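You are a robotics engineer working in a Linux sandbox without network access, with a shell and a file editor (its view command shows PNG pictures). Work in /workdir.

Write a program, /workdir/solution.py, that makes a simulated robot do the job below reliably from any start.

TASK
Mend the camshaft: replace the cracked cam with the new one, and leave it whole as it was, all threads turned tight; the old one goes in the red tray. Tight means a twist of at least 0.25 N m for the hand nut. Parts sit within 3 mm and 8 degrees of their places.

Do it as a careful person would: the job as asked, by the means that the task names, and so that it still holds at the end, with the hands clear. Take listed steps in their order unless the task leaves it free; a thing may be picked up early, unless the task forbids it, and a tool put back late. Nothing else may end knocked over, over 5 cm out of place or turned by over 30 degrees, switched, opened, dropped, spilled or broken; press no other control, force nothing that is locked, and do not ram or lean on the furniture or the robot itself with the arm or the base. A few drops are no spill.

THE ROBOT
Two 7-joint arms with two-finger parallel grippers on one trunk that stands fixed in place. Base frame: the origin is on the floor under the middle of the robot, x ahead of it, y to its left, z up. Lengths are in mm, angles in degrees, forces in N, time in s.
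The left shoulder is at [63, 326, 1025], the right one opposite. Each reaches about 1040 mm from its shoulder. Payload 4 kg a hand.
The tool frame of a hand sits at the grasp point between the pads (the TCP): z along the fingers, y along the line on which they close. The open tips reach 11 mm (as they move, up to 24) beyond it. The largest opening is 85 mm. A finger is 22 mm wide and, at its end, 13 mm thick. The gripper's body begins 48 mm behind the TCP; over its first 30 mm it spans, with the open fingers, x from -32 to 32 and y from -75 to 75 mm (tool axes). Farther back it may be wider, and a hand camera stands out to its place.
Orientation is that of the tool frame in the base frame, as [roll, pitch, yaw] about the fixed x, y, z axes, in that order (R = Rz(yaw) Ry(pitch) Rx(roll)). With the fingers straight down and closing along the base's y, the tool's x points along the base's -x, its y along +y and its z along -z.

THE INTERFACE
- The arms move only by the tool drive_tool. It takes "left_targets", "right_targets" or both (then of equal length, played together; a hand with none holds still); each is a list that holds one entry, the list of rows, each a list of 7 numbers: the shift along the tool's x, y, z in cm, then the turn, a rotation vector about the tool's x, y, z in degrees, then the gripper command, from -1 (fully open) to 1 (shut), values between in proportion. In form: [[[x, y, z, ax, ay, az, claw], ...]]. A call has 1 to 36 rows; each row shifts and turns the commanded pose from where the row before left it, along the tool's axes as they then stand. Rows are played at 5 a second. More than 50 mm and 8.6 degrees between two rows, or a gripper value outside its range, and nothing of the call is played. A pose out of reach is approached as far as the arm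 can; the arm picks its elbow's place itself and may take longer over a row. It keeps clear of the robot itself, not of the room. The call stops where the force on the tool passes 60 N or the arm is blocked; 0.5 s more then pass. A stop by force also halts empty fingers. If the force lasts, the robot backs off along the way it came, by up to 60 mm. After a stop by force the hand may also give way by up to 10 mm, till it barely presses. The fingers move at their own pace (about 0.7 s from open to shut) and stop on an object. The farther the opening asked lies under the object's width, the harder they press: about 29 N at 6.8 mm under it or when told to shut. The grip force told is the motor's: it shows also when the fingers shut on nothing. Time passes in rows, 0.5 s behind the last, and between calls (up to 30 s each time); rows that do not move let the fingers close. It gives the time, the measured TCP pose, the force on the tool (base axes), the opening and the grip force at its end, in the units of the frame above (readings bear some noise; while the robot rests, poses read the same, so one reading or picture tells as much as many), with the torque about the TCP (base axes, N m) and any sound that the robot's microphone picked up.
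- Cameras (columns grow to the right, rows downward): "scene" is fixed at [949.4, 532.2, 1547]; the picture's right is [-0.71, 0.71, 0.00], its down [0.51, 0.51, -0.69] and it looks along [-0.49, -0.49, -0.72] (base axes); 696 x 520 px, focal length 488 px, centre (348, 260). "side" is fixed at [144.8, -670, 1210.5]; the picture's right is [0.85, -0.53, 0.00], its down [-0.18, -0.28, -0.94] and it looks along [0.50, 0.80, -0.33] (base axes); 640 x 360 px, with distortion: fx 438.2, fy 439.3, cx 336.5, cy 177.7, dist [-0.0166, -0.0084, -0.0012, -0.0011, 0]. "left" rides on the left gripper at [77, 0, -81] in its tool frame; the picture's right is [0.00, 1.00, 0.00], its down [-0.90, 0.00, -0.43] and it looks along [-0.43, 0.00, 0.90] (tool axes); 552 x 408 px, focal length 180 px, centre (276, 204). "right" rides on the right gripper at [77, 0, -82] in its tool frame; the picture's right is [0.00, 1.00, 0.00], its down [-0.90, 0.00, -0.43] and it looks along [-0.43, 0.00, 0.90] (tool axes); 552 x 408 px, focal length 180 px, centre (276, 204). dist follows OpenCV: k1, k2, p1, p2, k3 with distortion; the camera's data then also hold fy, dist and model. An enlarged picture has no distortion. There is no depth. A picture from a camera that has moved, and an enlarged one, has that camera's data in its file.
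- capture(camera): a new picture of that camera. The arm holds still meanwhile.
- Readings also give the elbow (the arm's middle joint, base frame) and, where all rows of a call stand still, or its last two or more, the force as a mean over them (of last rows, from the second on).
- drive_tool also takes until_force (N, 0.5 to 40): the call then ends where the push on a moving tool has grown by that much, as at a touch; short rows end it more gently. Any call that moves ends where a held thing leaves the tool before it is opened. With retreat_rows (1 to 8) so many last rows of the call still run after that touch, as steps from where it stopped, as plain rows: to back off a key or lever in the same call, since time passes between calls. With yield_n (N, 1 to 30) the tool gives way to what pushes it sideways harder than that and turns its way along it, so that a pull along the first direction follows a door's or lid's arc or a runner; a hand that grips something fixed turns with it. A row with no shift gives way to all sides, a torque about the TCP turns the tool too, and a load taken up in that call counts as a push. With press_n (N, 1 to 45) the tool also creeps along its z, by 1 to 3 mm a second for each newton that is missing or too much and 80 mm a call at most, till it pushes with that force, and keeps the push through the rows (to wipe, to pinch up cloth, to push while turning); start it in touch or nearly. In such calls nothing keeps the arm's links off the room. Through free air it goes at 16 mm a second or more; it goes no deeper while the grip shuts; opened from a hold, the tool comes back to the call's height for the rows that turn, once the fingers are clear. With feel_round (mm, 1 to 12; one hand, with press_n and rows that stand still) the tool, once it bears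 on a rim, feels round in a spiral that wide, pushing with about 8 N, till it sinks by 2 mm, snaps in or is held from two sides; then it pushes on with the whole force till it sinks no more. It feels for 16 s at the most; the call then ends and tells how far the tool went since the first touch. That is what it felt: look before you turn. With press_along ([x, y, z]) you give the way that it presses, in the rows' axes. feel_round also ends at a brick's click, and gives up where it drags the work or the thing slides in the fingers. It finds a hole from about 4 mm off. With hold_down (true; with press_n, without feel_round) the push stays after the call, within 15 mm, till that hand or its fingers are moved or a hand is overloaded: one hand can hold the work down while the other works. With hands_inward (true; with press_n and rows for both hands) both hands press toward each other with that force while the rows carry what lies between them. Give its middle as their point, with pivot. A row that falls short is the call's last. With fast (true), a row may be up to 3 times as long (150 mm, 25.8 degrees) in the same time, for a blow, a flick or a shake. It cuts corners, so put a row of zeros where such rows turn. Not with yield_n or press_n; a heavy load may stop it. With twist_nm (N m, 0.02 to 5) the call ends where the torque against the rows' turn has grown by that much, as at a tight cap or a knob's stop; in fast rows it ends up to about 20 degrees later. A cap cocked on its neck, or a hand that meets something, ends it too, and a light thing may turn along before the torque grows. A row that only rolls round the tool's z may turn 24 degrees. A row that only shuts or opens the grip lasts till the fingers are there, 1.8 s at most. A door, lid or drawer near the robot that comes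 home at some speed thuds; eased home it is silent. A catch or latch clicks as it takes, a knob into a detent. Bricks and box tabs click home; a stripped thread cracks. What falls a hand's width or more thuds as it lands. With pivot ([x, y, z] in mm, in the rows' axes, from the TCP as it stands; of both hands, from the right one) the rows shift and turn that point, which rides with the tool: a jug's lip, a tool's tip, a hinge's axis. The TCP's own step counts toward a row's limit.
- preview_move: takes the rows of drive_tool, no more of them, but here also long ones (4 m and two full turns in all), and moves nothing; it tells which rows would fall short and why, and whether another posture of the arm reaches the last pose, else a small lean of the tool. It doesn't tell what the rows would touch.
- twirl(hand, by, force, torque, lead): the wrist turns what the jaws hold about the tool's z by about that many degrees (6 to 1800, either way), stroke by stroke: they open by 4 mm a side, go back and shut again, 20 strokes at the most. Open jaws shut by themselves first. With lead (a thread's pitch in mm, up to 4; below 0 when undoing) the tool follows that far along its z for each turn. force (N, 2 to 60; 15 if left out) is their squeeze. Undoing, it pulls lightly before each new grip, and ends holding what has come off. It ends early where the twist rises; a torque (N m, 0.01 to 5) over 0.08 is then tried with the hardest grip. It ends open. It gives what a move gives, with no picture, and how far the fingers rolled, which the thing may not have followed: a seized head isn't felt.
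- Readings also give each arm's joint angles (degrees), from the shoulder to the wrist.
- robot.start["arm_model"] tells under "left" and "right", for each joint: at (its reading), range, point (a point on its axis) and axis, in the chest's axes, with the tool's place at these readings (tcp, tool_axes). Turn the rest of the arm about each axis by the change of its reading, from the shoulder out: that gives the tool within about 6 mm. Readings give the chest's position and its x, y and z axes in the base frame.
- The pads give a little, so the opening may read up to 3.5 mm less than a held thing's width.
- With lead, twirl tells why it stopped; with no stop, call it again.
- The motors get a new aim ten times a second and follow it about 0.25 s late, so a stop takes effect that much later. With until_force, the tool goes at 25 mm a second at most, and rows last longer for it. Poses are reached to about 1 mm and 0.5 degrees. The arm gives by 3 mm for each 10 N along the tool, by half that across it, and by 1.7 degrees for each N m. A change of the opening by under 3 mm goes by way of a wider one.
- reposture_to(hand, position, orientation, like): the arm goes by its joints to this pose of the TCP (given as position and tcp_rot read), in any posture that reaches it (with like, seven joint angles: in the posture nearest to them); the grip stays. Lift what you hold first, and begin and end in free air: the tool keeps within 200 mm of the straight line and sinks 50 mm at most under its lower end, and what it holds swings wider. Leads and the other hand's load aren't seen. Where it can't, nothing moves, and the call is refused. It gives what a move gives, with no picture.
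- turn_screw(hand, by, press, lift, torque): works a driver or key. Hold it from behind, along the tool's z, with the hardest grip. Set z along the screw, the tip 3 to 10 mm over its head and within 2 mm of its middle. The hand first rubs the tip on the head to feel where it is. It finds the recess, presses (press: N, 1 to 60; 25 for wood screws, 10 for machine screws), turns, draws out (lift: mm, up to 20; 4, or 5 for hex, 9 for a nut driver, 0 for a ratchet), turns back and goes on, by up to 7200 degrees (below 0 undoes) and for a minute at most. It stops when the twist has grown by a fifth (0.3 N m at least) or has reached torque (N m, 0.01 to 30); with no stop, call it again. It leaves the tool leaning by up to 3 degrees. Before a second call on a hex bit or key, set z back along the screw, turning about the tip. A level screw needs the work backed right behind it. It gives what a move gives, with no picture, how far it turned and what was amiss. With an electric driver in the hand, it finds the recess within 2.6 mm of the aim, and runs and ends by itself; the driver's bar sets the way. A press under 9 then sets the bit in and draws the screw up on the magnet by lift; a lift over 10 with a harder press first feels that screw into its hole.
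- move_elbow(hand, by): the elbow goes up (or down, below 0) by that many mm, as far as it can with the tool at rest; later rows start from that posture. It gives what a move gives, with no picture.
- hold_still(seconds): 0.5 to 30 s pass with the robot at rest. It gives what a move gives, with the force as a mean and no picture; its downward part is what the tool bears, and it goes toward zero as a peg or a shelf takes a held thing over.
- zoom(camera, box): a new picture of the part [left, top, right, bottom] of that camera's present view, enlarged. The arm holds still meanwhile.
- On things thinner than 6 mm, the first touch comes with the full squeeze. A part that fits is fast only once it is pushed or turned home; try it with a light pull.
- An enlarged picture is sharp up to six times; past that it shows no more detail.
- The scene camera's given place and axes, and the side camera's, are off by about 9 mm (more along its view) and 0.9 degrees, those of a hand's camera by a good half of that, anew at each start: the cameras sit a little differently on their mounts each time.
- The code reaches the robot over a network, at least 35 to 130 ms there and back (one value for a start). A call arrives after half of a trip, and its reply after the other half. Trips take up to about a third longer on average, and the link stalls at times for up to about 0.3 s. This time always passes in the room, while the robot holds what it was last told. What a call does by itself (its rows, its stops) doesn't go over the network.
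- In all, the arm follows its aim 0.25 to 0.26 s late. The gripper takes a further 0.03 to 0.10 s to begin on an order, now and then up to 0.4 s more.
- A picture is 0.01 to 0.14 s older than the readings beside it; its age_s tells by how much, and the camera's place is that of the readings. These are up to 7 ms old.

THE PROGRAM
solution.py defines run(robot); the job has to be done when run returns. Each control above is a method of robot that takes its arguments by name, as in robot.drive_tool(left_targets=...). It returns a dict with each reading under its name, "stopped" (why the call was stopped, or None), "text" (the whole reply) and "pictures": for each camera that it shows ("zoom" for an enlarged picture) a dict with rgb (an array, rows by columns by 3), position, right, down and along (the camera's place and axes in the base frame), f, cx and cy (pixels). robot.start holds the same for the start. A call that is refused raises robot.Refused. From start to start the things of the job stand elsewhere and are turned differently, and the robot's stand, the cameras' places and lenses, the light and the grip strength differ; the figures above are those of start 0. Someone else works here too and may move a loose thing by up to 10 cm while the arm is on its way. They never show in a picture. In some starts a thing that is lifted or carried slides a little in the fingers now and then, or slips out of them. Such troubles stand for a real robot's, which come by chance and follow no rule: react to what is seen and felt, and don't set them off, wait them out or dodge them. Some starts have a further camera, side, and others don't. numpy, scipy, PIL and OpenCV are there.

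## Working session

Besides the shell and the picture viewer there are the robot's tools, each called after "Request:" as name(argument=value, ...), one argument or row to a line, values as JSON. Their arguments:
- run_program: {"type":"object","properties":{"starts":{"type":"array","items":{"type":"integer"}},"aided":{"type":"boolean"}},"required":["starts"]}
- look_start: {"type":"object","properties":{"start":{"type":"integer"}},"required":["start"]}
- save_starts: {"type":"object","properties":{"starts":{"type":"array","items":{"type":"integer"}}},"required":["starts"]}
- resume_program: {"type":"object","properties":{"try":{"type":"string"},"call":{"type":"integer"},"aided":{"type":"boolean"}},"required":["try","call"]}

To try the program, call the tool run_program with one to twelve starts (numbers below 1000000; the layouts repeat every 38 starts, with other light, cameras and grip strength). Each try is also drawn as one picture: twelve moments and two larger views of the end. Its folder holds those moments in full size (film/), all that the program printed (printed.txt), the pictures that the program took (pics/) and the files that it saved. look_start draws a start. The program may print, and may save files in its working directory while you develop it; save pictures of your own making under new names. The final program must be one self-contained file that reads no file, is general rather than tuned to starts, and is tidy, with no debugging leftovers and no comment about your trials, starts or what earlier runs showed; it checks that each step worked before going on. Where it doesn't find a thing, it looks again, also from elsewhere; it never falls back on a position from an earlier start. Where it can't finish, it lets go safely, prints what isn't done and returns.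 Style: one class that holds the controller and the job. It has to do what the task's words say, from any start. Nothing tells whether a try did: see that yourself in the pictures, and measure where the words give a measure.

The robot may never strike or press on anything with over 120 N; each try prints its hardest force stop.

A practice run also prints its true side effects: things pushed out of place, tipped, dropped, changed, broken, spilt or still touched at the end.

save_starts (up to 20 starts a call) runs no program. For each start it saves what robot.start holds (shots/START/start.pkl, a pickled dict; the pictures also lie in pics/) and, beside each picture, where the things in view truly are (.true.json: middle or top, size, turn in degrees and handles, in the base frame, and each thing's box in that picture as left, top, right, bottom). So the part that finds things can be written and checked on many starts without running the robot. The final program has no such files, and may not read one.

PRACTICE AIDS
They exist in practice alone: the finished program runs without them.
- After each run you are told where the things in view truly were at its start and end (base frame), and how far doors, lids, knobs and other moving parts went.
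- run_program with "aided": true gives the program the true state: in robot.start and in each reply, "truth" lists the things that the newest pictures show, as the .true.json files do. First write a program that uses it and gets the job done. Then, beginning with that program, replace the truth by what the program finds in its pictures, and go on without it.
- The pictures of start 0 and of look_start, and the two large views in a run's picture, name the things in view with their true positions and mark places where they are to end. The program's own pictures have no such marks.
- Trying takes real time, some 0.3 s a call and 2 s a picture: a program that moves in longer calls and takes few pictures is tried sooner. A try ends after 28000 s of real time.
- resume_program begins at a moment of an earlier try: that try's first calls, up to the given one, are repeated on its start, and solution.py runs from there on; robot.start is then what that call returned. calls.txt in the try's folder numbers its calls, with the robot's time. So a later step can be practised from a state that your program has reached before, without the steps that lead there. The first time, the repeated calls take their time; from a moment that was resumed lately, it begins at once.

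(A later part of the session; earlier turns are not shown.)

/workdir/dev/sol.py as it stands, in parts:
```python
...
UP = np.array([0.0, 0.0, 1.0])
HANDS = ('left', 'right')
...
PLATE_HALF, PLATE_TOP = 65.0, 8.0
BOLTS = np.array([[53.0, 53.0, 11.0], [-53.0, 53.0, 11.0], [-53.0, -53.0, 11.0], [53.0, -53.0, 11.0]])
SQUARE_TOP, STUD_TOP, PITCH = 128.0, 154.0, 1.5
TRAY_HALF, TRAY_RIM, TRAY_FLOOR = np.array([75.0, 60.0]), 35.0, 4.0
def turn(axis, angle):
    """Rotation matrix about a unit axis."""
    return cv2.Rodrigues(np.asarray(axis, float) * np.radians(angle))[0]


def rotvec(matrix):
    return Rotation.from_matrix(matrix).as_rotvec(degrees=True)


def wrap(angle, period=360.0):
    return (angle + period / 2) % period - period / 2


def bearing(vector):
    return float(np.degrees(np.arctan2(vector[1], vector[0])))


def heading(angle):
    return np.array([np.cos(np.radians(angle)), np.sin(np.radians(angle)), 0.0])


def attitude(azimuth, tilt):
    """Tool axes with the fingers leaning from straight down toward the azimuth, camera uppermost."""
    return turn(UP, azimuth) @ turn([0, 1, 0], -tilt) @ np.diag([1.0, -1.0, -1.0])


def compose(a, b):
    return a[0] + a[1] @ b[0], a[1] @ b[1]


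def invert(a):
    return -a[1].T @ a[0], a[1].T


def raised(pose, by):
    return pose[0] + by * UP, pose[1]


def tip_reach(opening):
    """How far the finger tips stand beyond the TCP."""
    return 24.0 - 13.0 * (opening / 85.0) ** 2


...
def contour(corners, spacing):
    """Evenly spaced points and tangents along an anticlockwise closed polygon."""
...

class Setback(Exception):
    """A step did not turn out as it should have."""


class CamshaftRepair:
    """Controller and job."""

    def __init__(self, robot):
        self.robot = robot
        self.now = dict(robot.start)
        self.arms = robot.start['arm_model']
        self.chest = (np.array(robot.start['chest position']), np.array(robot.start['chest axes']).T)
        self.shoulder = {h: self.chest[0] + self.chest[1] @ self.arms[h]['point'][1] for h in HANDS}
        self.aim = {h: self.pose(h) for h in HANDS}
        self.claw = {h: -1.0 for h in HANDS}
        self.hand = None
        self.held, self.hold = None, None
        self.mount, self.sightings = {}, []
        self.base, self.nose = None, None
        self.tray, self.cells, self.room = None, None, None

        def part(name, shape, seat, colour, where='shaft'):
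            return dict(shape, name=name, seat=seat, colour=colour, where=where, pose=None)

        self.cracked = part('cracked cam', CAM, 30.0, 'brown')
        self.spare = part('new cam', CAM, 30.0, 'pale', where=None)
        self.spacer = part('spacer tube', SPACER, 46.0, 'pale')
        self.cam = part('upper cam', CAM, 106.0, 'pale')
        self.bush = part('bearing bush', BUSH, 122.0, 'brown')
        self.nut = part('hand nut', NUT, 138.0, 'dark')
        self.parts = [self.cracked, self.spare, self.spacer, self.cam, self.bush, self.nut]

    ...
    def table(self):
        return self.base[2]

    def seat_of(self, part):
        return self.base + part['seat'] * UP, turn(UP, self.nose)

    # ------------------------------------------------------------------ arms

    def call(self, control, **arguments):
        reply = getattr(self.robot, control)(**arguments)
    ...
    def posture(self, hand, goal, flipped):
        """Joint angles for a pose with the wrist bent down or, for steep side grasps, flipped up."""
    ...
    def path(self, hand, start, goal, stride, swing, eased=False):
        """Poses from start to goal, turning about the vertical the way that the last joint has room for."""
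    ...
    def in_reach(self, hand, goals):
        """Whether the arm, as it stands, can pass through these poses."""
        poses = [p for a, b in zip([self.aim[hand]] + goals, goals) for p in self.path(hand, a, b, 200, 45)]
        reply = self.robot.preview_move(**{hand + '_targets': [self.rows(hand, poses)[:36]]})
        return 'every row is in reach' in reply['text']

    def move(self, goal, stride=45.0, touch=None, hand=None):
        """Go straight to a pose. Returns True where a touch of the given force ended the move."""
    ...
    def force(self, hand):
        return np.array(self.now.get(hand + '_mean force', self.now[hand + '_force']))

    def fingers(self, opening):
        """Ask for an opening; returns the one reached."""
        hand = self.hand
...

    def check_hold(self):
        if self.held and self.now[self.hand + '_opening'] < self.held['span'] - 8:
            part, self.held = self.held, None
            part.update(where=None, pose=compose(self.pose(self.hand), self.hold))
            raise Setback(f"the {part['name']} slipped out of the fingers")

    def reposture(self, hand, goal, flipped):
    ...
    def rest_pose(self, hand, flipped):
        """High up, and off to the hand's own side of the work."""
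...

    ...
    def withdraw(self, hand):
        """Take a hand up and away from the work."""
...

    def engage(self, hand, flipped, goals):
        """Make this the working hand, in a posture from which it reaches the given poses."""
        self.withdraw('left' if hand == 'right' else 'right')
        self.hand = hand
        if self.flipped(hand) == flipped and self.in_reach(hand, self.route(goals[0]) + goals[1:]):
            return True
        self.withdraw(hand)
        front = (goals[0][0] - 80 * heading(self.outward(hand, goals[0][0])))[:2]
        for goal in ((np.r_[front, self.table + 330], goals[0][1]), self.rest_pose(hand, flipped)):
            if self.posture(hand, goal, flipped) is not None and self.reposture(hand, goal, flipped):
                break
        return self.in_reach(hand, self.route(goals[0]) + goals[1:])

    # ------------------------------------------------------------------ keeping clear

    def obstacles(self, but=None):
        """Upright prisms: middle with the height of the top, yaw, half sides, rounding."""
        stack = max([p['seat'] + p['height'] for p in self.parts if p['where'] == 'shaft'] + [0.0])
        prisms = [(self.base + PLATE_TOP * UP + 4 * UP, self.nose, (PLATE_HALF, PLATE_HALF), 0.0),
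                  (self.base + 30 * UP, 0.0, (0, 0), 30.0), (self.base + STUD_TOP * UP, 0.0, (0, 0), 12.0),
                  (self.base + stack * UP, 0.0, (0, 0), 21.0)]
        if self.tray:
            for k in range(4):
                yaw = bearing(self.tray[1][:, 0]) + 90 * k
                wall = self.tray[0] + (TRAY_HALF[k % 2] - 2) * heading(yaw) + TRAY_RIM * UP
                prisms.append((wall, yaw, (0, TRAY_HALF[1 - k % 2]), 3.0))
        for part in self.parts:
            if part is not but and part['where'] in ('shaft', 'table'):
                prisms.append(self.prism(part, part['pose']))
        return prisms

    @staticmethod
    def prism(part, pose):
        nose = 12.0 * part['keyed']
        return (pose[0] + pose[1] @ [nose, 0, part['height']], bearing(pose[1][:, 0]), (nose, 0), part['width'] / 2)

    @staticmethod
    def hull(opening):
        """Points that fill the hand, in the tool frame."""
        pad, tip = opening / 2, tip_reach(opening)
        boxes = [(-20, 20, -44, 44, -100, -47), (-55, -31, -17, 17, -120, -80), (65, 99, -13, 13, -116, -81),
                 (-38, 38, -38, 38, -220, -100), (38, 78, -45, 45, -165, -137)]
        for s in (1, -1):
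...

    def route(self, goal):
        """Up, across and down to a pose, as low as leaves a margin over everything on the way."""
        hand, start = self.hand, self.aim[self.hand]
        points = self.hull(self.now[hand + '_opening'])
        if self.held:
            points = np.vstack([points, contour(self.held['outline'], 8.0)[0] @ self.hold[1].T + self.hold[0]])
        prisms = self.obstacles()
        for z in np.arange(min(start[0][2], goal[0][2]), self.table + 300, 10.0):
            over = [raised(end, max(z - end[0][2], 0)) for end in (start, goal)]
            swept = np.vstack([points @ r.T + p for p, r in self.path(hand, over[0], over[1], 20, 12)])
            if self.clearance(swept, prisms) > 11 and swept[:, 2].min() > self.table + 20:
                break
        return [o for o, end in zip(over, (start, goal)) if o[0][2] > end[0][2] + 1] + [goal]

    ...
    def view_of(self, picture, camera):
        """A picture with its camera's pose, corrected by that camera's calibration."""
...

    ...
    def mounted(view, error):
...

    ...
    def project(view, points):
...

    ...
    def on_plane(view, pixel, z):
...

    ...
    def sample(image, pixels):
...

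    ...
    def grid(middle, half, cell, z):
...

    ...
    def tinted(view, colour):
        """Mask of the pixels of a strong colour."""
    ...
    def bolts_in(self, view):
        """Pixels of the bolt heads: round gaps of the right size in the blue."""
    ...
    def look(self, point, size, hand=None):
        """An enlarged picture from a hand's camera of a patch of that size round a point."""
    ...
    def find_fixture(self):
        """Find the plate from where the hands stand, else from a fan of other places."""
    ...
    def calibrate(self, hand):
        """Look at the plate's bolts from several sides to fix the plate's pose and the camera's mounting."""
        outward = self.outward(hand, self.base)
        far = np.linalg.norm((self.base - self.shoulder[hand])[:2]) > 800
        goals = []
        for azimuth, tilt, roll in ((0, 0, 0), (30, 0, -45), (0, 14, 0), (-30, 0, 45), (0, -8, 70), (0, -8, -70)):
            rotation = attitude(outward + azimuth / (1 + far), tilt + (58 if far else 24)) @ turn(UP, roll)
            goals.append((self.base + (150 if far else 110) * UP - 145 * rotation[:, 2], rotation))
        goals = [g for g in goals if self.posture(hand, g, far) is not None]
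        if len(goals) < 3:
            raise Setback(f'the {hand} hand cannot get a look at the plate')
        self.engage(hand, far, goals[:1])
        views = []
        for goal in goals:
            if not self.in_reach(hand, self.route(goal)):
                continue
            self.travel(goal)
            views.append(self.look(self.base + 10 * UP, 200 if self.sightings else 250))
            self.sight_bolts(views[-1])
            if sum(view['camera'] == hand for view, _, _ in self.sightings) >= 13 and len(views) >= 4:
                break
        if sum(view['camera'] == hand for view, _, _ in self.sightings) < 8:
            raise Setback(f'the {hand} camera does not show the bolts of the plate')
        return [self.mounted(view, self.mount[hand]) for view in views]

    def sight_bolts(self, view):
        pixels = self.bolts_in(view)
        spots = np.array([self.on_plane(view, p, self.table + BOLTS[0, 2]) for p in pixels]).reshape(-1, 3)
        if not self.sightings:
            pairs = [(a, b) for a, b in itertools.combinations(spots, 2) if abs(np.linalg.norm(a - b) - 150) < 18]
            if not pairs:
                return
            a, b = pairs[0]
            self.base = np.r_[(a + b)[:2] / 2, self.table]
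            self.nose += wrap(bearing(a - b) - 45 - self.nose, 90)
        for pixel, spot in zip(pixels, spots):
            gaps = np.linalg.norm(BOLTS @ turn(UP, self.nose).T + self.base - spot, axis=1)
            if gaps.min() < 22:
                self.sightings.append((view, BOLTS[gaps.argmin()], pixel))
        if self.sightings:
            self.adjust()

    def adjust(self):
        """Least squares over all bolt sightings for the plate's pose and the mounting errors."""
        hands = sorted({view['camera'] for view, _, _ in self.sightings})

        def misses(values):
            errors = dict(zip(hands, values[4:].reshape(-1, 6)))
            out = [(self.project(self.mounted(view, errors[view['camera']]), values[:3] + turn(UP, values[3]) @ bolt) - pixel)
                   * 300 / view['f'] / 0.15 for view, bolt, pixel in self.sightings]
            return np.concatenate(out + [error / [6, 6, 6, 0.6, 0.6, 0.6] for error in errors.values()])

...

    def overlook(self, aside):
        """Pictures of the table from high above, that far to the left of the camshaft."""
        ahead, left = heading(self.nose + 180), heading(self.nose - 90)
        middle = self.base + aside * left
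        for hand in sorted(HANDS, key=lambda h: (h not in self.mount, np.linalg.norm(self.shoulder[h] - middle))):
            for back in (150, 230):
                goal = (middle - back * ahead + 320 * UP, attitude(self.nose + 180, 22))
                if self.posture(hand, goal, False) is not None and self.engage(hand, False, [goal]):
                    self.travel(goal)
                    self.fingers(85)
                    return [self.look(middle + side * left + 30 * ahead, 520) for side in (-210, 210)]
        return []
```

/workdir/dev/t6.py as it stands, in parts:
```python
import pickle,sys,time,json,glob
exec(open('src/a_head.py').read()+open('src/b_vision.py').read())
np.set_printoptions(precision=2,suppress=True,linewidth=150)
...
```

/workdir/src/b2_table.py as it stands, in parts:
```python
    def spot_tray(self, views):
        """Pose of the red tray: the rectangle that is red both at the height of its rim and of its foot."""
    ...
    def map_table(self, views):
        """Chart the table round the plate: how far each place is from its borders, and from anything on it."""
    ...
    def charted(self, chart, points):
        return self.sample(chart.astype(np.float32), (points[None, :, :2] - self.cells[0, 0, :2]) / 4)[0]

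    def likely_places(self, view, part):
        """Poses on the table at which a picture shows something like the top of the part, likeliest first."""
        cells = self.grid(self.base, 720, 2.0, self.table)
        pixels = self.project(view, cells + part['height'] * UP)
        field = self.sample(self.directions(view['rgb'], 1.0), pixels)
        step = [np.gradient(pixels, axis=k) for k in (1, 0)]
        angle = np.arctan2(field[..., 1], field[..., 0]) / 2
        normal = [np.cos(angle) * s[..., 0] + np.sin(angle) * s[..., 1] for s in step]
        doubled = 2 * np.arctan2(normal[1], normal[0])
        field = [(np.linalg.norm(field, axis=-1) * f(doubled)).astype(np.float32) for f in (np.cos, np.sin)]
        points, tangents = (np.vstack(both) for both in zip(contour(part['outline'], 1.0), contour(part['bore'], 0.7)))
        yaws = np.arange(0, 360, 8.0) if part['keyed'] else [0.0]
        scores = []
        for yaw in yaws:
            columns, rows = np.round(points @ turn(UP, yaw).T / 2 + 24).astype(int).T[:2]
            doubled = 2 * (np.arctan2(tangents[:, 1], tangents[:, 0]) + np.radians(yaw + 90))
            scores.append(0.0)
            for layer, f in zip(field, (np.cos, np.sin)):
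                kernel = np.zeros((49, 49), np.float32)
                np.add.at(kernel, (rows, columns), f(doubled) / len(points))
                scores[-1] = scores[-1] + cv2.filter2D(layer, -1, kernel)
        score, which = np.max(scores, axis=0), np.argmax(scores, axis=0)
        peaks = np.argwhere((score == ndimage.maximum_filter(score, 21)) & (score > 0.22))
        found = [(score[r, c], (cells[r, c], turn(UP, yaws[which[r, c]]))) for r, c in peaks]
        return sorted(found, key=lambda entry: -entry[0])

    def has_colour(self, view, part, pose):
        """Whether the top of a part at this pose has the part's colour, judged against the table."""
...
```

```bash
cd /workdir && python3 - <<'E'
import re
p='src/a_head.py'; s=open(p).read()
s=s.replace('''class Setback(Exception):
    """A step did not turn out as it should have."""


''','').replace('''    """Controller and job."""''','''    """Controller and job. A step that does not turn out as it should raises RuntimeError."""''')
open(p,'w').write(s)

p='src/a2_init.py'; s=open(p).read().replace('Setback','RuntimeError')
s=s.replace('''        self.held, self.hold = None, None
        self.mount, self.sightings = {}, []
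        self.base, self.nose = None, None
        self.tray, self.cells, self.room = None, None, None
''','''        self.held, self.hold = None, None
        self.mount, self.fixture = {}, {}
        self.lens = {h: compose(invert(self.pose(h)), self.view_of(robot.start['pictures'][h], h)['told']) for h in HANDS}
        self.base, self.nose = None, None
        self.tray, self.cells, self.room, self.inland = None, None, None, None
        self.tight = True
''')
s=s.replace('''        return self.base + part['seat'] * UP, turn(UP, self.nose)
''','''        return self.base + part['seat'] * UP, turn(UP, self.nose)

    def place_of(self, part):
        return self.seat_of(part) if part['where'] == 'shaft' else part['pose']
''')
s=s.replace("self.held['span'] - 8","self.held['width'] - 8")
a=s.index('    def engage('); b=s.index('    # ------------------------------------------------------------------ keeping clear')
s=s[:a]+'''    def engage(self, hand, flipped, goals):
        """Make this the working hand, in a posture from which it reaches the given poses."""
        self.withdraw('left' if hand == 'right' else 'right')
        self.hand = hand
        self.base, self.nose = self.fixture.get(hand, (self.base, self.nose))
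        joints = self.now[hand + '_joint angles']
        easy = self.flipped(hand) == flipped and joints[1] > 0 and abs(joints[2]) < 55
        if easy and self.in_reach(hand, self.route(goals[0]) + goals[1:]):
            return True
        self.withdraw(hand)
        front = (goals[0][0] - 80 * heading(self.outward(hand, goals[0][0])))[:2]
        for goal in ((np.r_[front, self.table + 340], goals[0][1]), self.rest_pose(hand, flipped)):
            if self.posture(hand, goal, flipped) is not None and self.reposture(hand, goal, flipped):
                break
        return self.in_reach(hand, self.route(goals[0]) + goals[1:])

'''+s[b:]
s=s.replace("for p in self.parts if p['where'] == 'shaft'] + [0.0])","for p in self.parts if p['where'] == 'shaft' and p is not but] + [0.0])")
s=s.replace("prisms.append(self.prism(part, part['pose']))","prisms.append(self.prism(part, self.place_of(part)))")
s=s.replace('''    @staticmethod
    def clearance(points, prisms):
        gap = np.inf
''','''    def clearance(self, points, prisms):
        """Least gap between the points and the prisms, or what rises behind the bare table."""
        gap = np.inf
        behind = points[(points - self.base) @ heading(self.nose) < -40]
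        if self.inland is not None and len(behind):
            rise = np.minimum(-2.5 * (self.charted(self.inland, behind) + 10), 280)
            gap = np.min(behind[:, 2] - self.table - rise, where=rise > 0, initial=gap)
''')
a=s.index('    def route(')
s=s[:a]+'''    def route(self, goal, start=None):
        """Up, across and down to a pose, as low as leaves a margin over everything on the way."""
        hand, start = self.hand, start or self.aim[self.hand]
        points = self.hull(self.now[hand + '_opening'])
        if self.held:
            points = np.vstack([points, (contour(self.held['outline'], 8.0)[0] - 3 * UP) @ self.hold[1].T + self.hold[0]])
        prisms = self.obstacles()
        for z in np.arange(min(start[0][2], goal[0][2]), self.table + 300, 10.0):
            over = [raised(end, max(z - end[0][2], 0)) for end in (start, goal)]
            swept = np.vstack([points @ r.T + p for p, r in self.path(hand, over[0], over[1], 20, 12)])
            if self.clearance(swept, prisms) > 10 and swept[:, 2].min() > self.table + 20:
                break
        return [o for o, end in zip(over, (start, goal)) if o[0][2] > end[0][2] + 1] + [goal]

    def travel(self, goal):
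        for pose in self.route(goal):
            self.move(pose, stride=35.0 if self.held else 45.0)
'''
open(p,'w').write(s)

p='src/b2_table.py'; s=open(p).read()
s=s.replace('''        return self.sample(chart.astype(np.float32), (points[None, :, :2] - self.cells[0, 0, :2]) / 4)[0]''',
'''        columns, rows = np.clip(np.round((points[:, :2] - self.cells[0, 0, :2]) / 4), 0, len(chart) - 1).astype(int).T
        return chart[rows, columns]''')
s=s.replace("cells = self.grid(self.base, 720, 2.0, self.table)","cells = self.grid(self.on_plane(view, np.array(view['rgb'].shape[1::-1]) / 2, self.table), 420, 2.0, self.table)")
s=s.replace("(score > 0.22)","(score > 0.4)")
open(p,'w').write(s)

p='src/c_survey.py'; s=open(p).read().replace('Setback','RuntimeError')
a=s.index("        self.engage(hand, far, goals[:1])"); b=s.index("    def overlook(")
s=s[:a]+'''        self.engage(hand, far, goals[:1])
        views, sightings = [], []
        for goal in goals:
            if self.in_reach(hand, self.route(goal)):
                self.travel(goal)
                views.append(self.look(self.base + 10 * UP, 200 if self.mount else 250))
                sightings += self.sight_bolts(views[-1])
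                self.adjust(hand, sightings)
            if len(sightings) >= 13 and len(views) >= 4:
                break
        if len(sightings) < 8:
            raise RuntimeError(f'the {hand} camera does not show the bolts of the plate')
        self.read_arrow([self.mounted(view, self.mount[hand]) for view in views])
        self.fixture[hand] = (self.base, self.nose)

    def sight_bolts(self, view):
        """The bolts in a picture, each as (view, place on the plate, pixel)."""
        pixels = self.bolts_in(view)
        spots = np.array([self.on_plane(view, p, self.table + BOLTS[0, 2]) for p in pixels]).reshape(-1, 3)
        if not self.mount:
            pairs = [(a, b) for a, b in itertools.combinations(spots, 2) if abs(np.linalg.norm(a - b) - 150) < 18]
            if not pairs:
                return []
            a, b = pairs[0]
            self.base = np.r_[(a + b)[:2] / 2, self.table]
            self.nose += wrap(bearing(a - b) - 45 - self.nose, 90)
        gaps = [np.linalg.norm(BOLTS @ turn(UP, self.nose).T + self.base - spot, axis=1) for spot in spots]
        return [(view, BOLTS[gap.argmin()], pixel) for pixel, gap in zip(pixels, gaps) if gap.min() < 22]

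    def adjust(self, hand, sightings):
        """Least squares over the bolt sightings for the plate's pose and the camera's mounting error."""
        def misses(values):
            out = [(self.project(self.mounted(view, values[4:]), values[:3] + turn(UP, values[3]) @ bolt) - pixel)
                   * 300 / view['f'] / 0.15 for view, bolt, pixel in sightings]
            return np.concatenate(out + [values[4:] / [6, 6, 6, 0.6, 0.6, 0.6]])

        if len(sightings) >= 2:
            values = least_squares(misses, np.r_[self.base, self.nose, self.mount.get(hand, np.zeros(6))]).x
            values = least_squares(misses, values, loss='cauchy', f_scale=2.0).x
            self.base, self.nose, self.mount[hand] = values[:3], float(values[3]), values[4:]

    def read_arrow(self, views):
        """Settle which side of the plate carries the yellow arrow, along which the noses lie."""
        patch = self.grid((52, 0), 8, 1.0, PLATE_TOP)
        masks = [self.tinted(view, 'yellow').astype(np.float32) for view in views]
        votes = [sum(self.sample(mask, self.project(view, self.base + patch @ turn(UP, self.nose + 90 * k).T)).mean()
                     for view, mask in zip(views, masks)) for k in range(4)]
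        if max(votes) > 0.15:
            self.nose = wrap(self.nose + 90 * int(np.argmax(votes)))
        elif not self.fixture:
            raise RuntimeError('the arrow on the plate is not to be seen')

'''+s[b:]
s=s.replace("key=lambda h: (h not in self.mount, np.linalg.norm(self.shoulder[h] - middle))","key=lambda h: np.linalg.norm(self.shoulder[h] - middle)")
s+='''
    def survey(self):
        """Find the fixture, calibrate both hands on it, and chart the table with the tray and the new cam."""
        self.find_fixture()
        for hand in sorted(HANDS, key=lambda h: -np.linalg.norm(self.shoulder[h] - self.base)):
            if hand not in self.fixture:
                self.calibrate(hand)
        views = self.overlook(0)
        if not views:
            raise RuntimeError('neither hand can get a view of the table')
        self.map_table(views)
        self.tray = self.spot_tray(views)
        self.identify(self.spare, views)

    def sight(self, part, guess, spread=10, swing=18):
        """The pose of a part that lies about as guessed, or None."""
        view = self.look(guess[0] + guess[1] @ [12.0 * part['keyed'], 0, part['height'] / 2], 125)
        pose, quality = self.fit_resting(view, part, guess, spread, swing)
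        return pose if quality > 0.38 and self.has_colour(view, part, pose) else None

    def identify(self, part, views):
        """Take a closer look at what resembles the part in these pictures, and note where it is."""
        others = [self.place_of(p)[0] for p in self.parts if p is not part and p['where']]
        found = sorted((entry for view in views for entry in self.likely_places(view, part)), key=lambda entry: -entry[0])
        found = [pose for _, pose in found if all(np.linalg.norm((pose[0] - p)[:2]) > 28 for p in others + [self.base])]
        for guess in found[:4]:
            pose = self.sight(part, guess)
            if pose:
                part.update(where='table', pose=pose)
                return True
        return False

    def search(self, part):
        """Look for a part from above, first where it was last."""
        last = 0.0 if part['pose'] is None else (part['pose'][0] - self.base) @ heading(self.nose - 90)
        for aside in (0.6 * last, 260, -260, 0):
            if self.identify(part, self.overlook(aside)):
                return
        raise RuntimeError(f"the {part['name']} is nowhere to be seen")

    def find_tray(self):
        for aside in (0, -260, 260):
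            self.tray = self.spot_tray(self.overlook(aside))
            if self.tray:
                return
        raise RuntimeError('the red tray is nowhere to be seen')
'''
open(p,'w').write(s)
E
cat > src/d_plan.py <<'E'

    # ------------------------------------------------------------------ planning

    @staticmethod
    def grasp(part, pose, tilt, azimuth):
        """Tool pose whose pads meet a part on its axis, with the finger tips at its grip height."""
        rotation, inset = attitude(azimuth, tilt), 11 * min(tilt / 45, 1)
        height = part['grip'] + (11 - inset) * np.sin(np.radians(tilt))
        return pose[0] + height * UP - rotation @ [-inset, 0, tip_reach(part['width'])], rotation

    def on_axis(self, pose):
        return np.linalg.norm((pose[0] - self.base)[:2]) < 10

    def headroom(self, part, pose):
        """How far a part rises from this pose before it moves sideways."""
        return self.table + STUD_TOP + 14 - pose[0][2] if self.on_axis(pose) else TRAY_RIM + 10

    def elbow_room(self, part, pose, hand, flipped, tilt, azimuth):
        """Gap round the open hand at a grasp, or 0 where the arm cannot take that grasp and lift it."""
        tool = self.grasp(part, pose, tilt, azimuth)
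        prisms = [p for p in self.obstacles(but=part) if p[0][2] > pose[0][2] + part['grip'] - 1]
        gap = self.clearance(self.hull(part['width'] + 20) @ tool[1].T + tool[0], prisms)
        lifts = (0, self.headroom(part, pose), max(self.table + 150 - tool[0][2], 0))
        return gap if gap > 0 and all(self.posture(hand, raised(tool, z), flipped) is not None for z in lifts) else 0.0

    def plans(self, part, start, goals):
        """Ways to take a part from a pose to one of the goals with a single grasp, best first.

        A goal is (cost, position, yaw or None where any yaw will do).
        A way is (hand, flipped wrist, tilt, azimuth at the start, pose at the goal, azimuth there).
        """
        yaw = bearing(start[1][:, 0])
        at_shaft = self.on_axis(start) or self.on_axis(goals[0][1:])
        tilts = {30: 0.0, 15: 0.6, 0: 1.0}
        if at_shaft and part in (self.nut, self.cracked, self.spare):
            tilts = {0: 0.0} if part is self.nut else {55: 0.0, 62: 0.5}
        elif at_shaft and part is self.spacer:
            tilts = {30: 0.0, 40: 0.6}
        turns = [a + b for a in (0, 180) for b in range(-32, 33, 8)] if part['keyed'] else range(0, 360, 10)
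        ways = []
        for hand, tilt, flipped in itertools.product(HANDS, tilts, (False, True)):
            def strain(position, azimuth):
                off = abs(wrap(azimuth - self.outward(hand, position)))
                wrist = position - 310 * attitude(azimuth, tilt)[:, 2] - self.shoulder[hand]
                stretch = max(np.linalg.norm(wrist) - 620, 0) / 70
                return off / (90 - tilt) + stretch if off <= (135 if tilt < 30 else 100 - tilt) else np.inf

            if flipped and tilt < 30:
                continue
            style = tilts[tilt] + 0.8 * (hand != self.hand) + 1.5 * (flipped != (tilt > 45))
            for twist in turns:
                cost = style + strain(start[0], yaw + twist) + part['keyed'] * abs(wrap(twist, 180)) / 50
                for k, (extra, position, goal_yaw) in enumerate(goals if cost < np.inf else ()):
                    outward = self.outward(hand, position)
                    for azimuth in outward + np.arange(-60, 61, 15) if goal_yaw is None else [goal_yaw + twist]:
                        ways.append((cost + extra + strain(position, azimuth), hand, flipped, tilt, twist, k, azimuth))
        ways = sorted(way for way in ways if way[0] < np.inf)
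        gaps = {}
        for least, most in ((9, np.inf), (3, 9)):
            for _, hand, flipped, tilt, twist, k, azimuth in ways:
                goal = (goals[k][1], turn(UP, azimuth - twist))
                gap = np.inf
                for end, pose, angle in ((None, start, yaw + twist), (k, goal, azimuth)):
                    key = (end, hand, flipped, tilt, angle)
                    if key not in gaps and gap > least:
                        gaps[key] = self.elbow_room(part, pose, *key[1:])
                    gap = min(gap, gaps.get(key, 0.0))
                if least < gap <= most:
                    yield hand, flipped, tilt, yaw + twist, goal, azimuth

    def spots(self, part):
        """Goals on the bare table, near the camshaft and well away from everything else."""
        cells = self.cells[::4, ::4][self.room[::4, ::4] > 42]
        cells = cells[np.linalg.norm(cells - self.base, axis=1) < 430]
        costs = np.linalg.norm(cells - self.base, axis=1) / 90 + np.maximum(110 - self.charted(self.inland, cells), 0) / 35
        prisms, goals = self.obstacles(but=part), []
        for k in np.argsort(costs):
            position = np.r_[cells[k, :2], self.table]
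            if (len(goals) < 16 and all(np.linalg.norm(position - other) > 55 for _, other, _ in goals)
                    and self.clearance(position[None] - 99 * UP * 0, prisms) > 76 + 12 * part['keyed']):
                goals.append((costs[k], position, None))
        if not goals:
            raise RuntimeError('there is no free place on the table')
        return goals

    def goals(self, part, where):
        if where == 'shaft':
            return [(0.0, self.seat_of(part)[0], self.nose if part['keyed'] else None)]
        if where == 'tray':
            return [(abs(x) / 30, self.tray[0] + self.tray[1] @ [x, 0, TRAY_FLOOR], None) for x in (0, -15, 15)]
        return self.spots(part)

    def stages(self, part, where):
        """Goals on the table from which a cam can be taken on to the shaft with one grasp."""
        goals = []
        for cost, position, _ in self.spots(part)[:8]:
            for hand, turned in itertools.product(HANDS, (0, -25, 25)):
                yaw = self.nose + self.outward(hand, position) - self.outward(hand, self.base) + turned
                if next(self.plans(part, (position, turn(UP, yaw)), self.goals(part, where)), None):
                    goals.append((cost + abs(turned) / 40, position, yaw))
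            if len(goals) >= 10:
                break
        return goals
E
sed -i 's/position\[None\] - 99 \* UP \* 0/position[None]/' src/d_plan.py
cat > src/e_job.py <<'E'

    # ------------------------------------------------------------------ handling a part

    def carried(self):
        return compose(self.aim[self.hand], self.hold)

    def carrying(self, pose):
        """Tool pose that puts the held part at a pose."""
        return compose(pose, invert(self.hold))

    def regard(self):
        """See how the held part sits in the fingers."""
        part, tool = self.held, self.pose(self.hand)
        guess = compose(tool, self.hold)
        view = self.look(guess[0] + guess[1] @ [12.0 * part['keyed'], 0, 0.7 * part['height']], 105)
        pose, quality = self.fit_held(view, part, guess, tool)
        if quality < 0.33:
            raise RuntimeError(f"the {part['name']} cannot be made out in the fingers")
        self.hold = compose(invert(tool), pose)

    def ease(self):
        """Give way to what pushes on the hand."""
        hand = self.hand
        for _ in range(3):
            self.call('hold_still', seconds=0.5)
            push = self.force(hand)
            if np.linalg.norm(push) < 1.5:
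                break
            self.move((self.aim[hand][0] + np.clip(0.2 * push, -1.5, 1.5), self.aim[hand][1]))

    def slide(self, foot):
        """Slide the held part along the shaft toward that height, easing off what rubs. Returns the way left."""
        for _ in range(8):
            if not self.move(raised(self.aim[self.hand], foot - self.carried()[0][2]), stride=5.0, touch=6):
                return 0.0
            left = abs(foot - self.carried()[0][2])
            if left < 6.5:
                break
            self.ease()
        return left

    def let_go(self):
        """Open the fingers and rise clear of the part."""
        part, pose, self.held = self.held, self.carried(), None
        self.fingers(part['width'] + 20)
        self.rise(part, pose)

    def rise(self, part, pose):
        hand = self.hand
        clear = max(pose[0][2] + part['height'], self.table + STUD_TOP * self.on_axis(pose)) + 25
        tips = self.aim[hand][0][2] + tip_reach(part['width']) * self.aim[hand][1][2, 2]
        if tips < clear and self.move(raised(self.aim[hand], clear - tips), stride=5.0, touch=15):
            raise RuntimeError('the hand caught on something on its way up')

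    def pick(self, part, tilt, azimuth):
        """Take hold of a part and lift it clear. Returns False where it is no longer where it was."""
        pose, origin = self.place_of(part), part['where']
        self.fingers(part['width'] + 20)
        above = max(part['height'], (self.table + STUD_TOP - pose[0][2]) * (origin == 'shaft')) + 22 - part['grip']
        self.travel(raised(self.grasp(part, pose, tilt, azimuth), above))
        if origin != 'shaft':
            seen = self.sight(part, pose)
            part.update(where=origin if seen else None, pose=seen or pose)
            if not seen:
                return False
            azimuth += part['keyed'] * wrap(bearing(seen[1][:, 0]) - bearing(pose[1][:, 0]))
            pose = (np.r_[seen[0][:2], pose[0][2]], turn(UP, bearing(seen[1][:, 0])))
            self.move(raised(self.grasp(part, pose, tilt, azimuth), above))
        tool = self.grasp(part, pose, tilt, azimuth)
        blocked = self.move(tool, stride=5.0, touch=7)
        if not blocked and origin == 'shaft' and part is self.nut:
            self.undo(tool)
            pose = compose(self.aim[self.hand], compose(invert(tool), pose))
        if blocked or abs(self.fingers(part['width'] - 12) - part['width']) > 3.5:
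            part.update(where=None, pose=pose)
            self.fingers(part['width'] + 20)
            self.rise(part, pose)
            raise RuntimeError(f"the fingers did not get hold of the {part['name']}")
        self.held, self.hold = part, compose(invert(self.pose(self.hand)), pose)
        part['where'] = 'hand'
        if origin == 'shaft':
            self.ease()
        self.lift()
        return True

    def lift(self):
        """Raise the held part off the table, or off the shaft."""
        pose = self.carried()
        if not self.on_axis(pose):
            self.move(raised(self.aim[self.hand], max(self.table + 25 - pose[0][2], 0)), stride=10.0)
        elif self.slide(max(self.table + STUD_TOP + 14, pose[0][2])) > 6.5:
            raise RuntimeError(f"the {self.held['name']} sticks on the shaft")

    def lay(self, goal, where):
        """Set the held part down on the table or in the tray."""
        part = self.held
        above = raised(goal, TRAY_RIM + 12 if where == 'tray' else 25)
        self.travel(self.carrying(above))
        self.regard()
        self.move(self.carrying(above))
        touched = self.move(self.carrying(raised(goal, -6)), stride=4.0, touch=3)
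        if not touched or self.carried()[0][2] > goal[0][2] + 5:
            self.room[np.linalg.norm(self.cells - goal[0], axis=-1) < 50] = 0
            raise RuntimeError(f"the {part['name']} did not come to rest where it should")
        pose = (np.r_[self.carried()[0][:2], goal[0][2]], goal[1])
        part.update(where=where, pose=pose)
        self.let_go()
        seen = self.sight(part, pose)
        part.update(where=where if seen else None, pose=seen or pose)

    def mount_on(self, yaw):
        """Slide the held part down the shaft to its seat."""
        part = self.held
        seat = (self.seat_of(part)[0], turn(UP, self.nose if part['keyed'] else yaw))
        above = raised(seat, self.headroom(part, seat))
        self.travel(self.carrying(above))
        for _ in range(3):
            self.regard()
            self.move(self.carrying(above))
            if part is self.nut:
                if self.start_nut():
                    return
            elif 1.0 < self.slide(seat[0][2] - 4) < 6.5:
                part['where'] = 'shaft'
                self.let_go()
                return
            self.lift()
        raise RuntimeError(f"the {part['name']} does not go down to its seat")

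    # ------------------------------------------------------------------ the hand nut

    def twirl(self, tool, by, torque):
        """Turn the nut from a grasp; returns the angle rolled and why it stopped."""
        hand = self.hand
        reply = self.call('twirl', hand=hand, by=by, force=30, torque=torque, lead=np.sign(by) * PITCH)
        self.aim[hand] = self.pose(hand)
        self.claw[hand] = float(1 - 2 * self.now[hand + '_opening'] / 85)
        return reply['fingers rolled'], str(reply['stopped'] or '')

    def undo(self, tool):
        """Unscrew the nut from this grasp, till it is free in the fingers."""
        self.tight, turned = False, 0.0
        for _ in range(8):
            rolled, why = self.twirl(tool, -720, 1.0)
            turned -= rolled
            if 'come off' in why:
                return
            self.fingers(self.nut['width'] + 20)
            self.move(raised(tool, min(turned / 360 * PITCH, 10)))
        raise RuntimeError('the hand nut does not come off')

    def start_nut(self):
        """Lower the held nut onto the stud and screw it home. Returns False where it does not find the stud."""
        nut, hand = self.nut, self.hand
        self.move(raised(self.aim[hand], self.table + STUD_TOP + 3 - self.carried()[0][2]), stride=5.0, touch=3)
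        self.slide(self.table + nut['seat'] + 6)
        rest = self.carried()[0][2] - self.table - nut['seat']
        if rest > 13:
            return False
        nut['where'], self.held = 'shaft', None
        self.fingers(nut['width'] + 20)
        tool, turned = self.grasp(nut, self.seat_of(nut), 0, bearing(self.aim[hand][1][:, 0])), 0.0
        for _ in range(8):
            self.move(raised(tool, max(rest - turned / 360 * PITCH, 0)))
            rolled, why = self.twirl(tool, 720, 0.45)
            turned += rolled
            if why:
                break
        self.tight = True
        self.fingers(nut['width'] + 20)
        self.rise(nut, self.seat_of(nut))
        return True

    # ------------------------------------------------------------------ the job

    def transfer(self, part, where):
        """Take a part to the table, the tray or the shaft; where one grasp cannot do that, a step toward it."""
        start = self.place_of(part)
        options = [(where, self.goals)] + [('table', self.stages)] * (where == 'shaft' and part['keyed'])
        for target, goals in options + [('table', lambda *_: self.spots(part))] * (where != 'table'):
            goals = goals(part, where)
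            for hand, flipped, tilt, azimuth, goal, facing in itertools.islice(self.plans(part, start, goals) if goals else (), 3):
                take, put = self.grasp(part, start, tilt, azimuth), self.grasp(part, goal, tilt, facing)
                high = max(t[0][2] + self.headroom(part, p) for t, p in ((take, start), (put, goal)))
                over = [raised(t, high - t[0][2]) for t in (take, put)]
                if not self.engage(hand, flipped, [over[0], take] + over + [put]):
                    continue
                if self.pick(part, tilt, azimuth):
                    if target == 'shaft':
                        self.mount_on(bearing(goal[1][:, 0]))
                    else:
                        self.lay(goal, target)
                return
        raise RuntimeError(f"neither hand can take the {part['name']} to the {where}")

    def set_aside(self):
        """Put the held part down on a free place that the hand reaches as it is."""
        part, hand = self.held, self.hand
        self.lift()
        facing = bearing(self.aim[hand][1][:, 0]) - self.outward(hand, self.aim[hand][0])
        twist = bearing(self.aim[hand][1][:, 0]) - bearing(self.carried()[1][:, 0])
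        for _, position, _ in self.spots(part):
            goal = (position, turn(UP, self.outward(hand, position) + 0.5 * wrap(facing) - twist))
            if self.in_reach(hand, self.route(self.carrying(goal))):
                return self.lay(goal, 'table')
        raise RuntimeError(f"there is no place in reach for the {part['name']}")

    def next_move(self):
        """The next part to handle and where it goes, or None when the job is done."""
        if self.cracked['where'] != 'tray':
            for part in (self.nut, self.bush, self.cam, self.spacer):
                if part['where'] == 'shaft':
                    return part, 'table'
            return self.cracked, 'tray'
        for part in (self.spare, self.spacer, self.cam, self.bush, self.nut):
            if part['where'] != 'shaft':
                return part, 'shaft'
        return None

    def step(self):
        """Do the next thing that the state of the work calls for."""
        lost = [part for part in self.parts if part['where'] is None]
        if self.inland is None:
            self.survey()
        elif self.held:
            self.set_aside()
        elif lost:
            self.search(lost[0])
        elif self.tray is None:
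            self.find_tray()
        else:
            self.transfer(*self.next_move())

    def run(self):
        setbacks = 0
        for _ in range(60):
            if not self.next_move() or setbacks > 10:
                break
            try:
                self.step()
            except (RuntimeError, self.robot.Refused) as trouble:
                setbacks += 1
                print(f'Setback: {trouble}')
        for hand in HANDS:
            self.withdraw(hand)
        print('Done.' if not self.next_move() else 'Not done.')


def run(robot):
    CamshaftRepair(robot).run()
E
cat > dev/dbg.py <<'E'


import pickle as _pk, time as _tm, traceback as _tb
np.set_printoptions(precision=1, suppress=True, linewidth=200)
class Dev(CamshaftRepair):
    LOG=[]; N=0
    def say(s,*a):
        line=f"[{s.now['time']:.0f} #{s.N}] "+' '.join(str(x) for x in a)
        open('trace.txt','a').write(line+'\n')
    def snap(s):
        return {k:_pk.loads(_pk.dumps(v)) for k,v in s.__dict__.items() if k not in('robot','now','cells','room','inland','say')}
    def step(s):
        s.LOG.append(('state',s.N,s.snap()))
        try: return super().step()
        except Exception as e:
            s.say('EXC',repr(e)); raise
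    def call(s,control,**a):
        r=super().call(control,**a)
        if control in('twirl','reposture_to'): s.say(control,a.get('by'),a['hand'],r.get('fingers rolled'),r['stopped'],np.array(r[a['hand']+'_position']),r[a['hand']+'_joint angles'],r[a['hand']+'_opening'],r[a['hand']+'_ft_torque'],[l for l in r['text'].split('\n') if l.split(':')[0] not in r or 'sound' in l])
        elif control=='hold_still': s.say('  still',s.force(s.hand),r[s.hand+'_ft_torque'])
        elif r['stopped'] or 'sound' in r['text'] or 'heard' in r['text']: s.say('  stop',r['stopped'],np.array(r[s.hand+'_position']),r[s.hand+'_force'],r[s.hand+'_ft_torque'],r[s.hand+'_opening'],[l for l in r['text'].split('\n') if 'sound' in l or 'heard' in l])
        return r
    def calibrate(s,h):
        super().calibrate(h); s.say('cal',h,s.base,round(s.nose,1),s.mount[h])
    def transfer(s,p,w):
        s.say('== transfer',p['name'],p['where'],'->',w,s.place_of(p)[0],round(bearing(s.place_of(p)[1][:,0]))); return super().transfer(p,w)
    def engage(s,h,f,g):
        r=super().engage(h,f,g); s.say('engage',h,f,r,s.now[h+'_joint angles']); return r
    def pick(s,p,t,a):
        s.say('pick',p['name'],t,round(a)); r=super().pick(p,t,a); s.say('picked',r,s.now[s.hand+'_opening'],s.now[s.hand+'_joint angles']); return r
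    def lay(s,g,w):
        s.say('lay',w,g[0],round(bearing(g[1][:,0]))); return super().lay(g,w)
    def slide(s,f):
        r=super().slide(f); s.say('slide to',round(f-s.table,1),'left',round(r,1),'part-base',s.carried()[0]-s.base); return r
    def fit_held(s,v,p,g,t):
        r=super().fit_held(v,p,g,t); s.LOG.append(('held',s.N,v,p['name'],g,t,r))
        s.say('fit_held',p['name'],'q',round(r[1],2),'shift',r[0][0]-g[0],'rot',rotvec(r[0][1]@g[1].T)); return r
    def fit_resting(s,v,p,g,*a):
        r=super().fit_resting(v,p,g,*a); s.LOG.append(('rest',s.N,v,p['name'],g,a,r))
        s.say('fit_rest',p['name'],'q',round(r[1],2),r[0][0],'shift',r[0][0]-g[0],'rot',rotvec(r[0][1]@g[1].T),s.has_colour(v,p,r[0])); return r
    def overlook(s,a):
        r=super().overlook(a); s.LOG.append(('over',s.N,r)); return r

class Count:
    def __init__(s,r): s.r=r; s.start=r.start; s.Refused=r.Refused
    def __getattr__(s,k):
        f=getattr(s.r,k)
        def g(**a):
            Dev.N+=1; return f(**a)
        return g

def run(robot):
    x=Dev(Count(robot))
    try: x.run()
    except Exception: x.say(_tb.format_exc()); print(_tb.format_exc()[-600:])
    finally: _pk.dump(dict(log=Dev.LOG,maps=(x.cells,x.room,x.inland),end=x.snap()),open('log.pkl','wb'))
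E
cat > build.sh <<'E'
#!/bin/sh
cd /workdir
cat src/a_head.py src/a2_init.py src/b_vision.py src/b2_table.py src/c_survey.py src/d_plan.py src/e_job.py > dev/sol.py
if [ "$1" = final ]; then cp dev/sol.py solution.py; else cat dev/sol.py dev/${1:-dbg}.py > solution.py; fi
python3 -m pyflakes dev/sol.py 2>/dev/null; python3 -c "import ast;ast.parse(open('/workdir/solution.py').read())"; wc -l dev/sol.py
E
chmod +x build.sh; ./build.sh
cat > dev/t9.py <<'E'
# offline planner check
import pickle,json,sys,time,glob,numpy as np
sys.path.insert(0,'/workdir/dev')
from sol import *
np.set_printoptions(precision=0,suppress=True,linewidth=200)
class R: pass
for s in map(int,sys.argv[1:]):
    L=pickle.load(open(f'runs/009_start{s}/log.pkl','rb'))
    r=R(); r.start=pickle.load(open(f'shots/{s}/start.pkl','rb'))
    x=CamshaftRepair(r); x.base=L['base']; x.nose=L['nose']; V=L['over']; x.hand=V[0]['camera']
    x.map_table(V); x.tray=x.spot_tray(V)
    F=max((e for v in V for e in x.likely_places(v,x.spare)),key=lambda e:e[0]); x.spare.update(where='table',pose=F[1])
    print('start',s,x.base,'tray',x.tray[0],'cam',F[1][0],round(bearing(F[1][1][:,0])))
    for _ in range(20):
        m=x.next_move()
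        if not m: break
        part,where=m; t0=time.time(); start=x.place_of(part)
        options = [(where, x.goals)] + [('table', x.stages)] * (where == 'shaft' and part['keyed'])
        for target, goals in options + [('table', lambda *_: x.spots(part))] * (where != 'table'):
            goals=goals(part,where); p=next(x.plans(part,start,goals),None) if goals else None
            if p: break
        if not p: print('  FAIL',part['name'],where); break
        x.hand=p[0]; part.update(where=target,pose=p[4])
        print('  ',part['name'],'->',target,p[0],p[1],p[2],round(wrap(p[3])),p[4][0],round(bearing(p[4][1][:,0])),round(wrap(p[5])),f'{time.time()-t0:.1f}s')
E
python3 dev/t9.py 0 10 13 14
```

```text
1130 dev/sol.py
start 0 [584.  51. 739.] tray [ 596. -205.  739.] cam [668. 330. 739.] 104
   hand nut -> table left False 0 -30 [584. 195. 739.] -164 -14 0.7sTraceback (most recent call last):
  File "/workdir/dev/t9.py", line 20, in <module>
    goals=goals(part,where); p=next(x.plans(part,start,goals),None) if goals else None
                               ~~~~^^^^^^^^^^^^^^^^^^^^^^^^^^^^^^^^
  File "/workdir/dev/sol.py", line 812, in plans
    if at_shaft and part in (self.nut, self.cracked, self.spare):
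                    ^^^^^^^^^^^^^^^^^^^^^^^^^^^^^^^^^^^^^^^^^^^^
ValueError: The truth value of an array with more than one element is ambiguous. Use a.any() or a.all()
```

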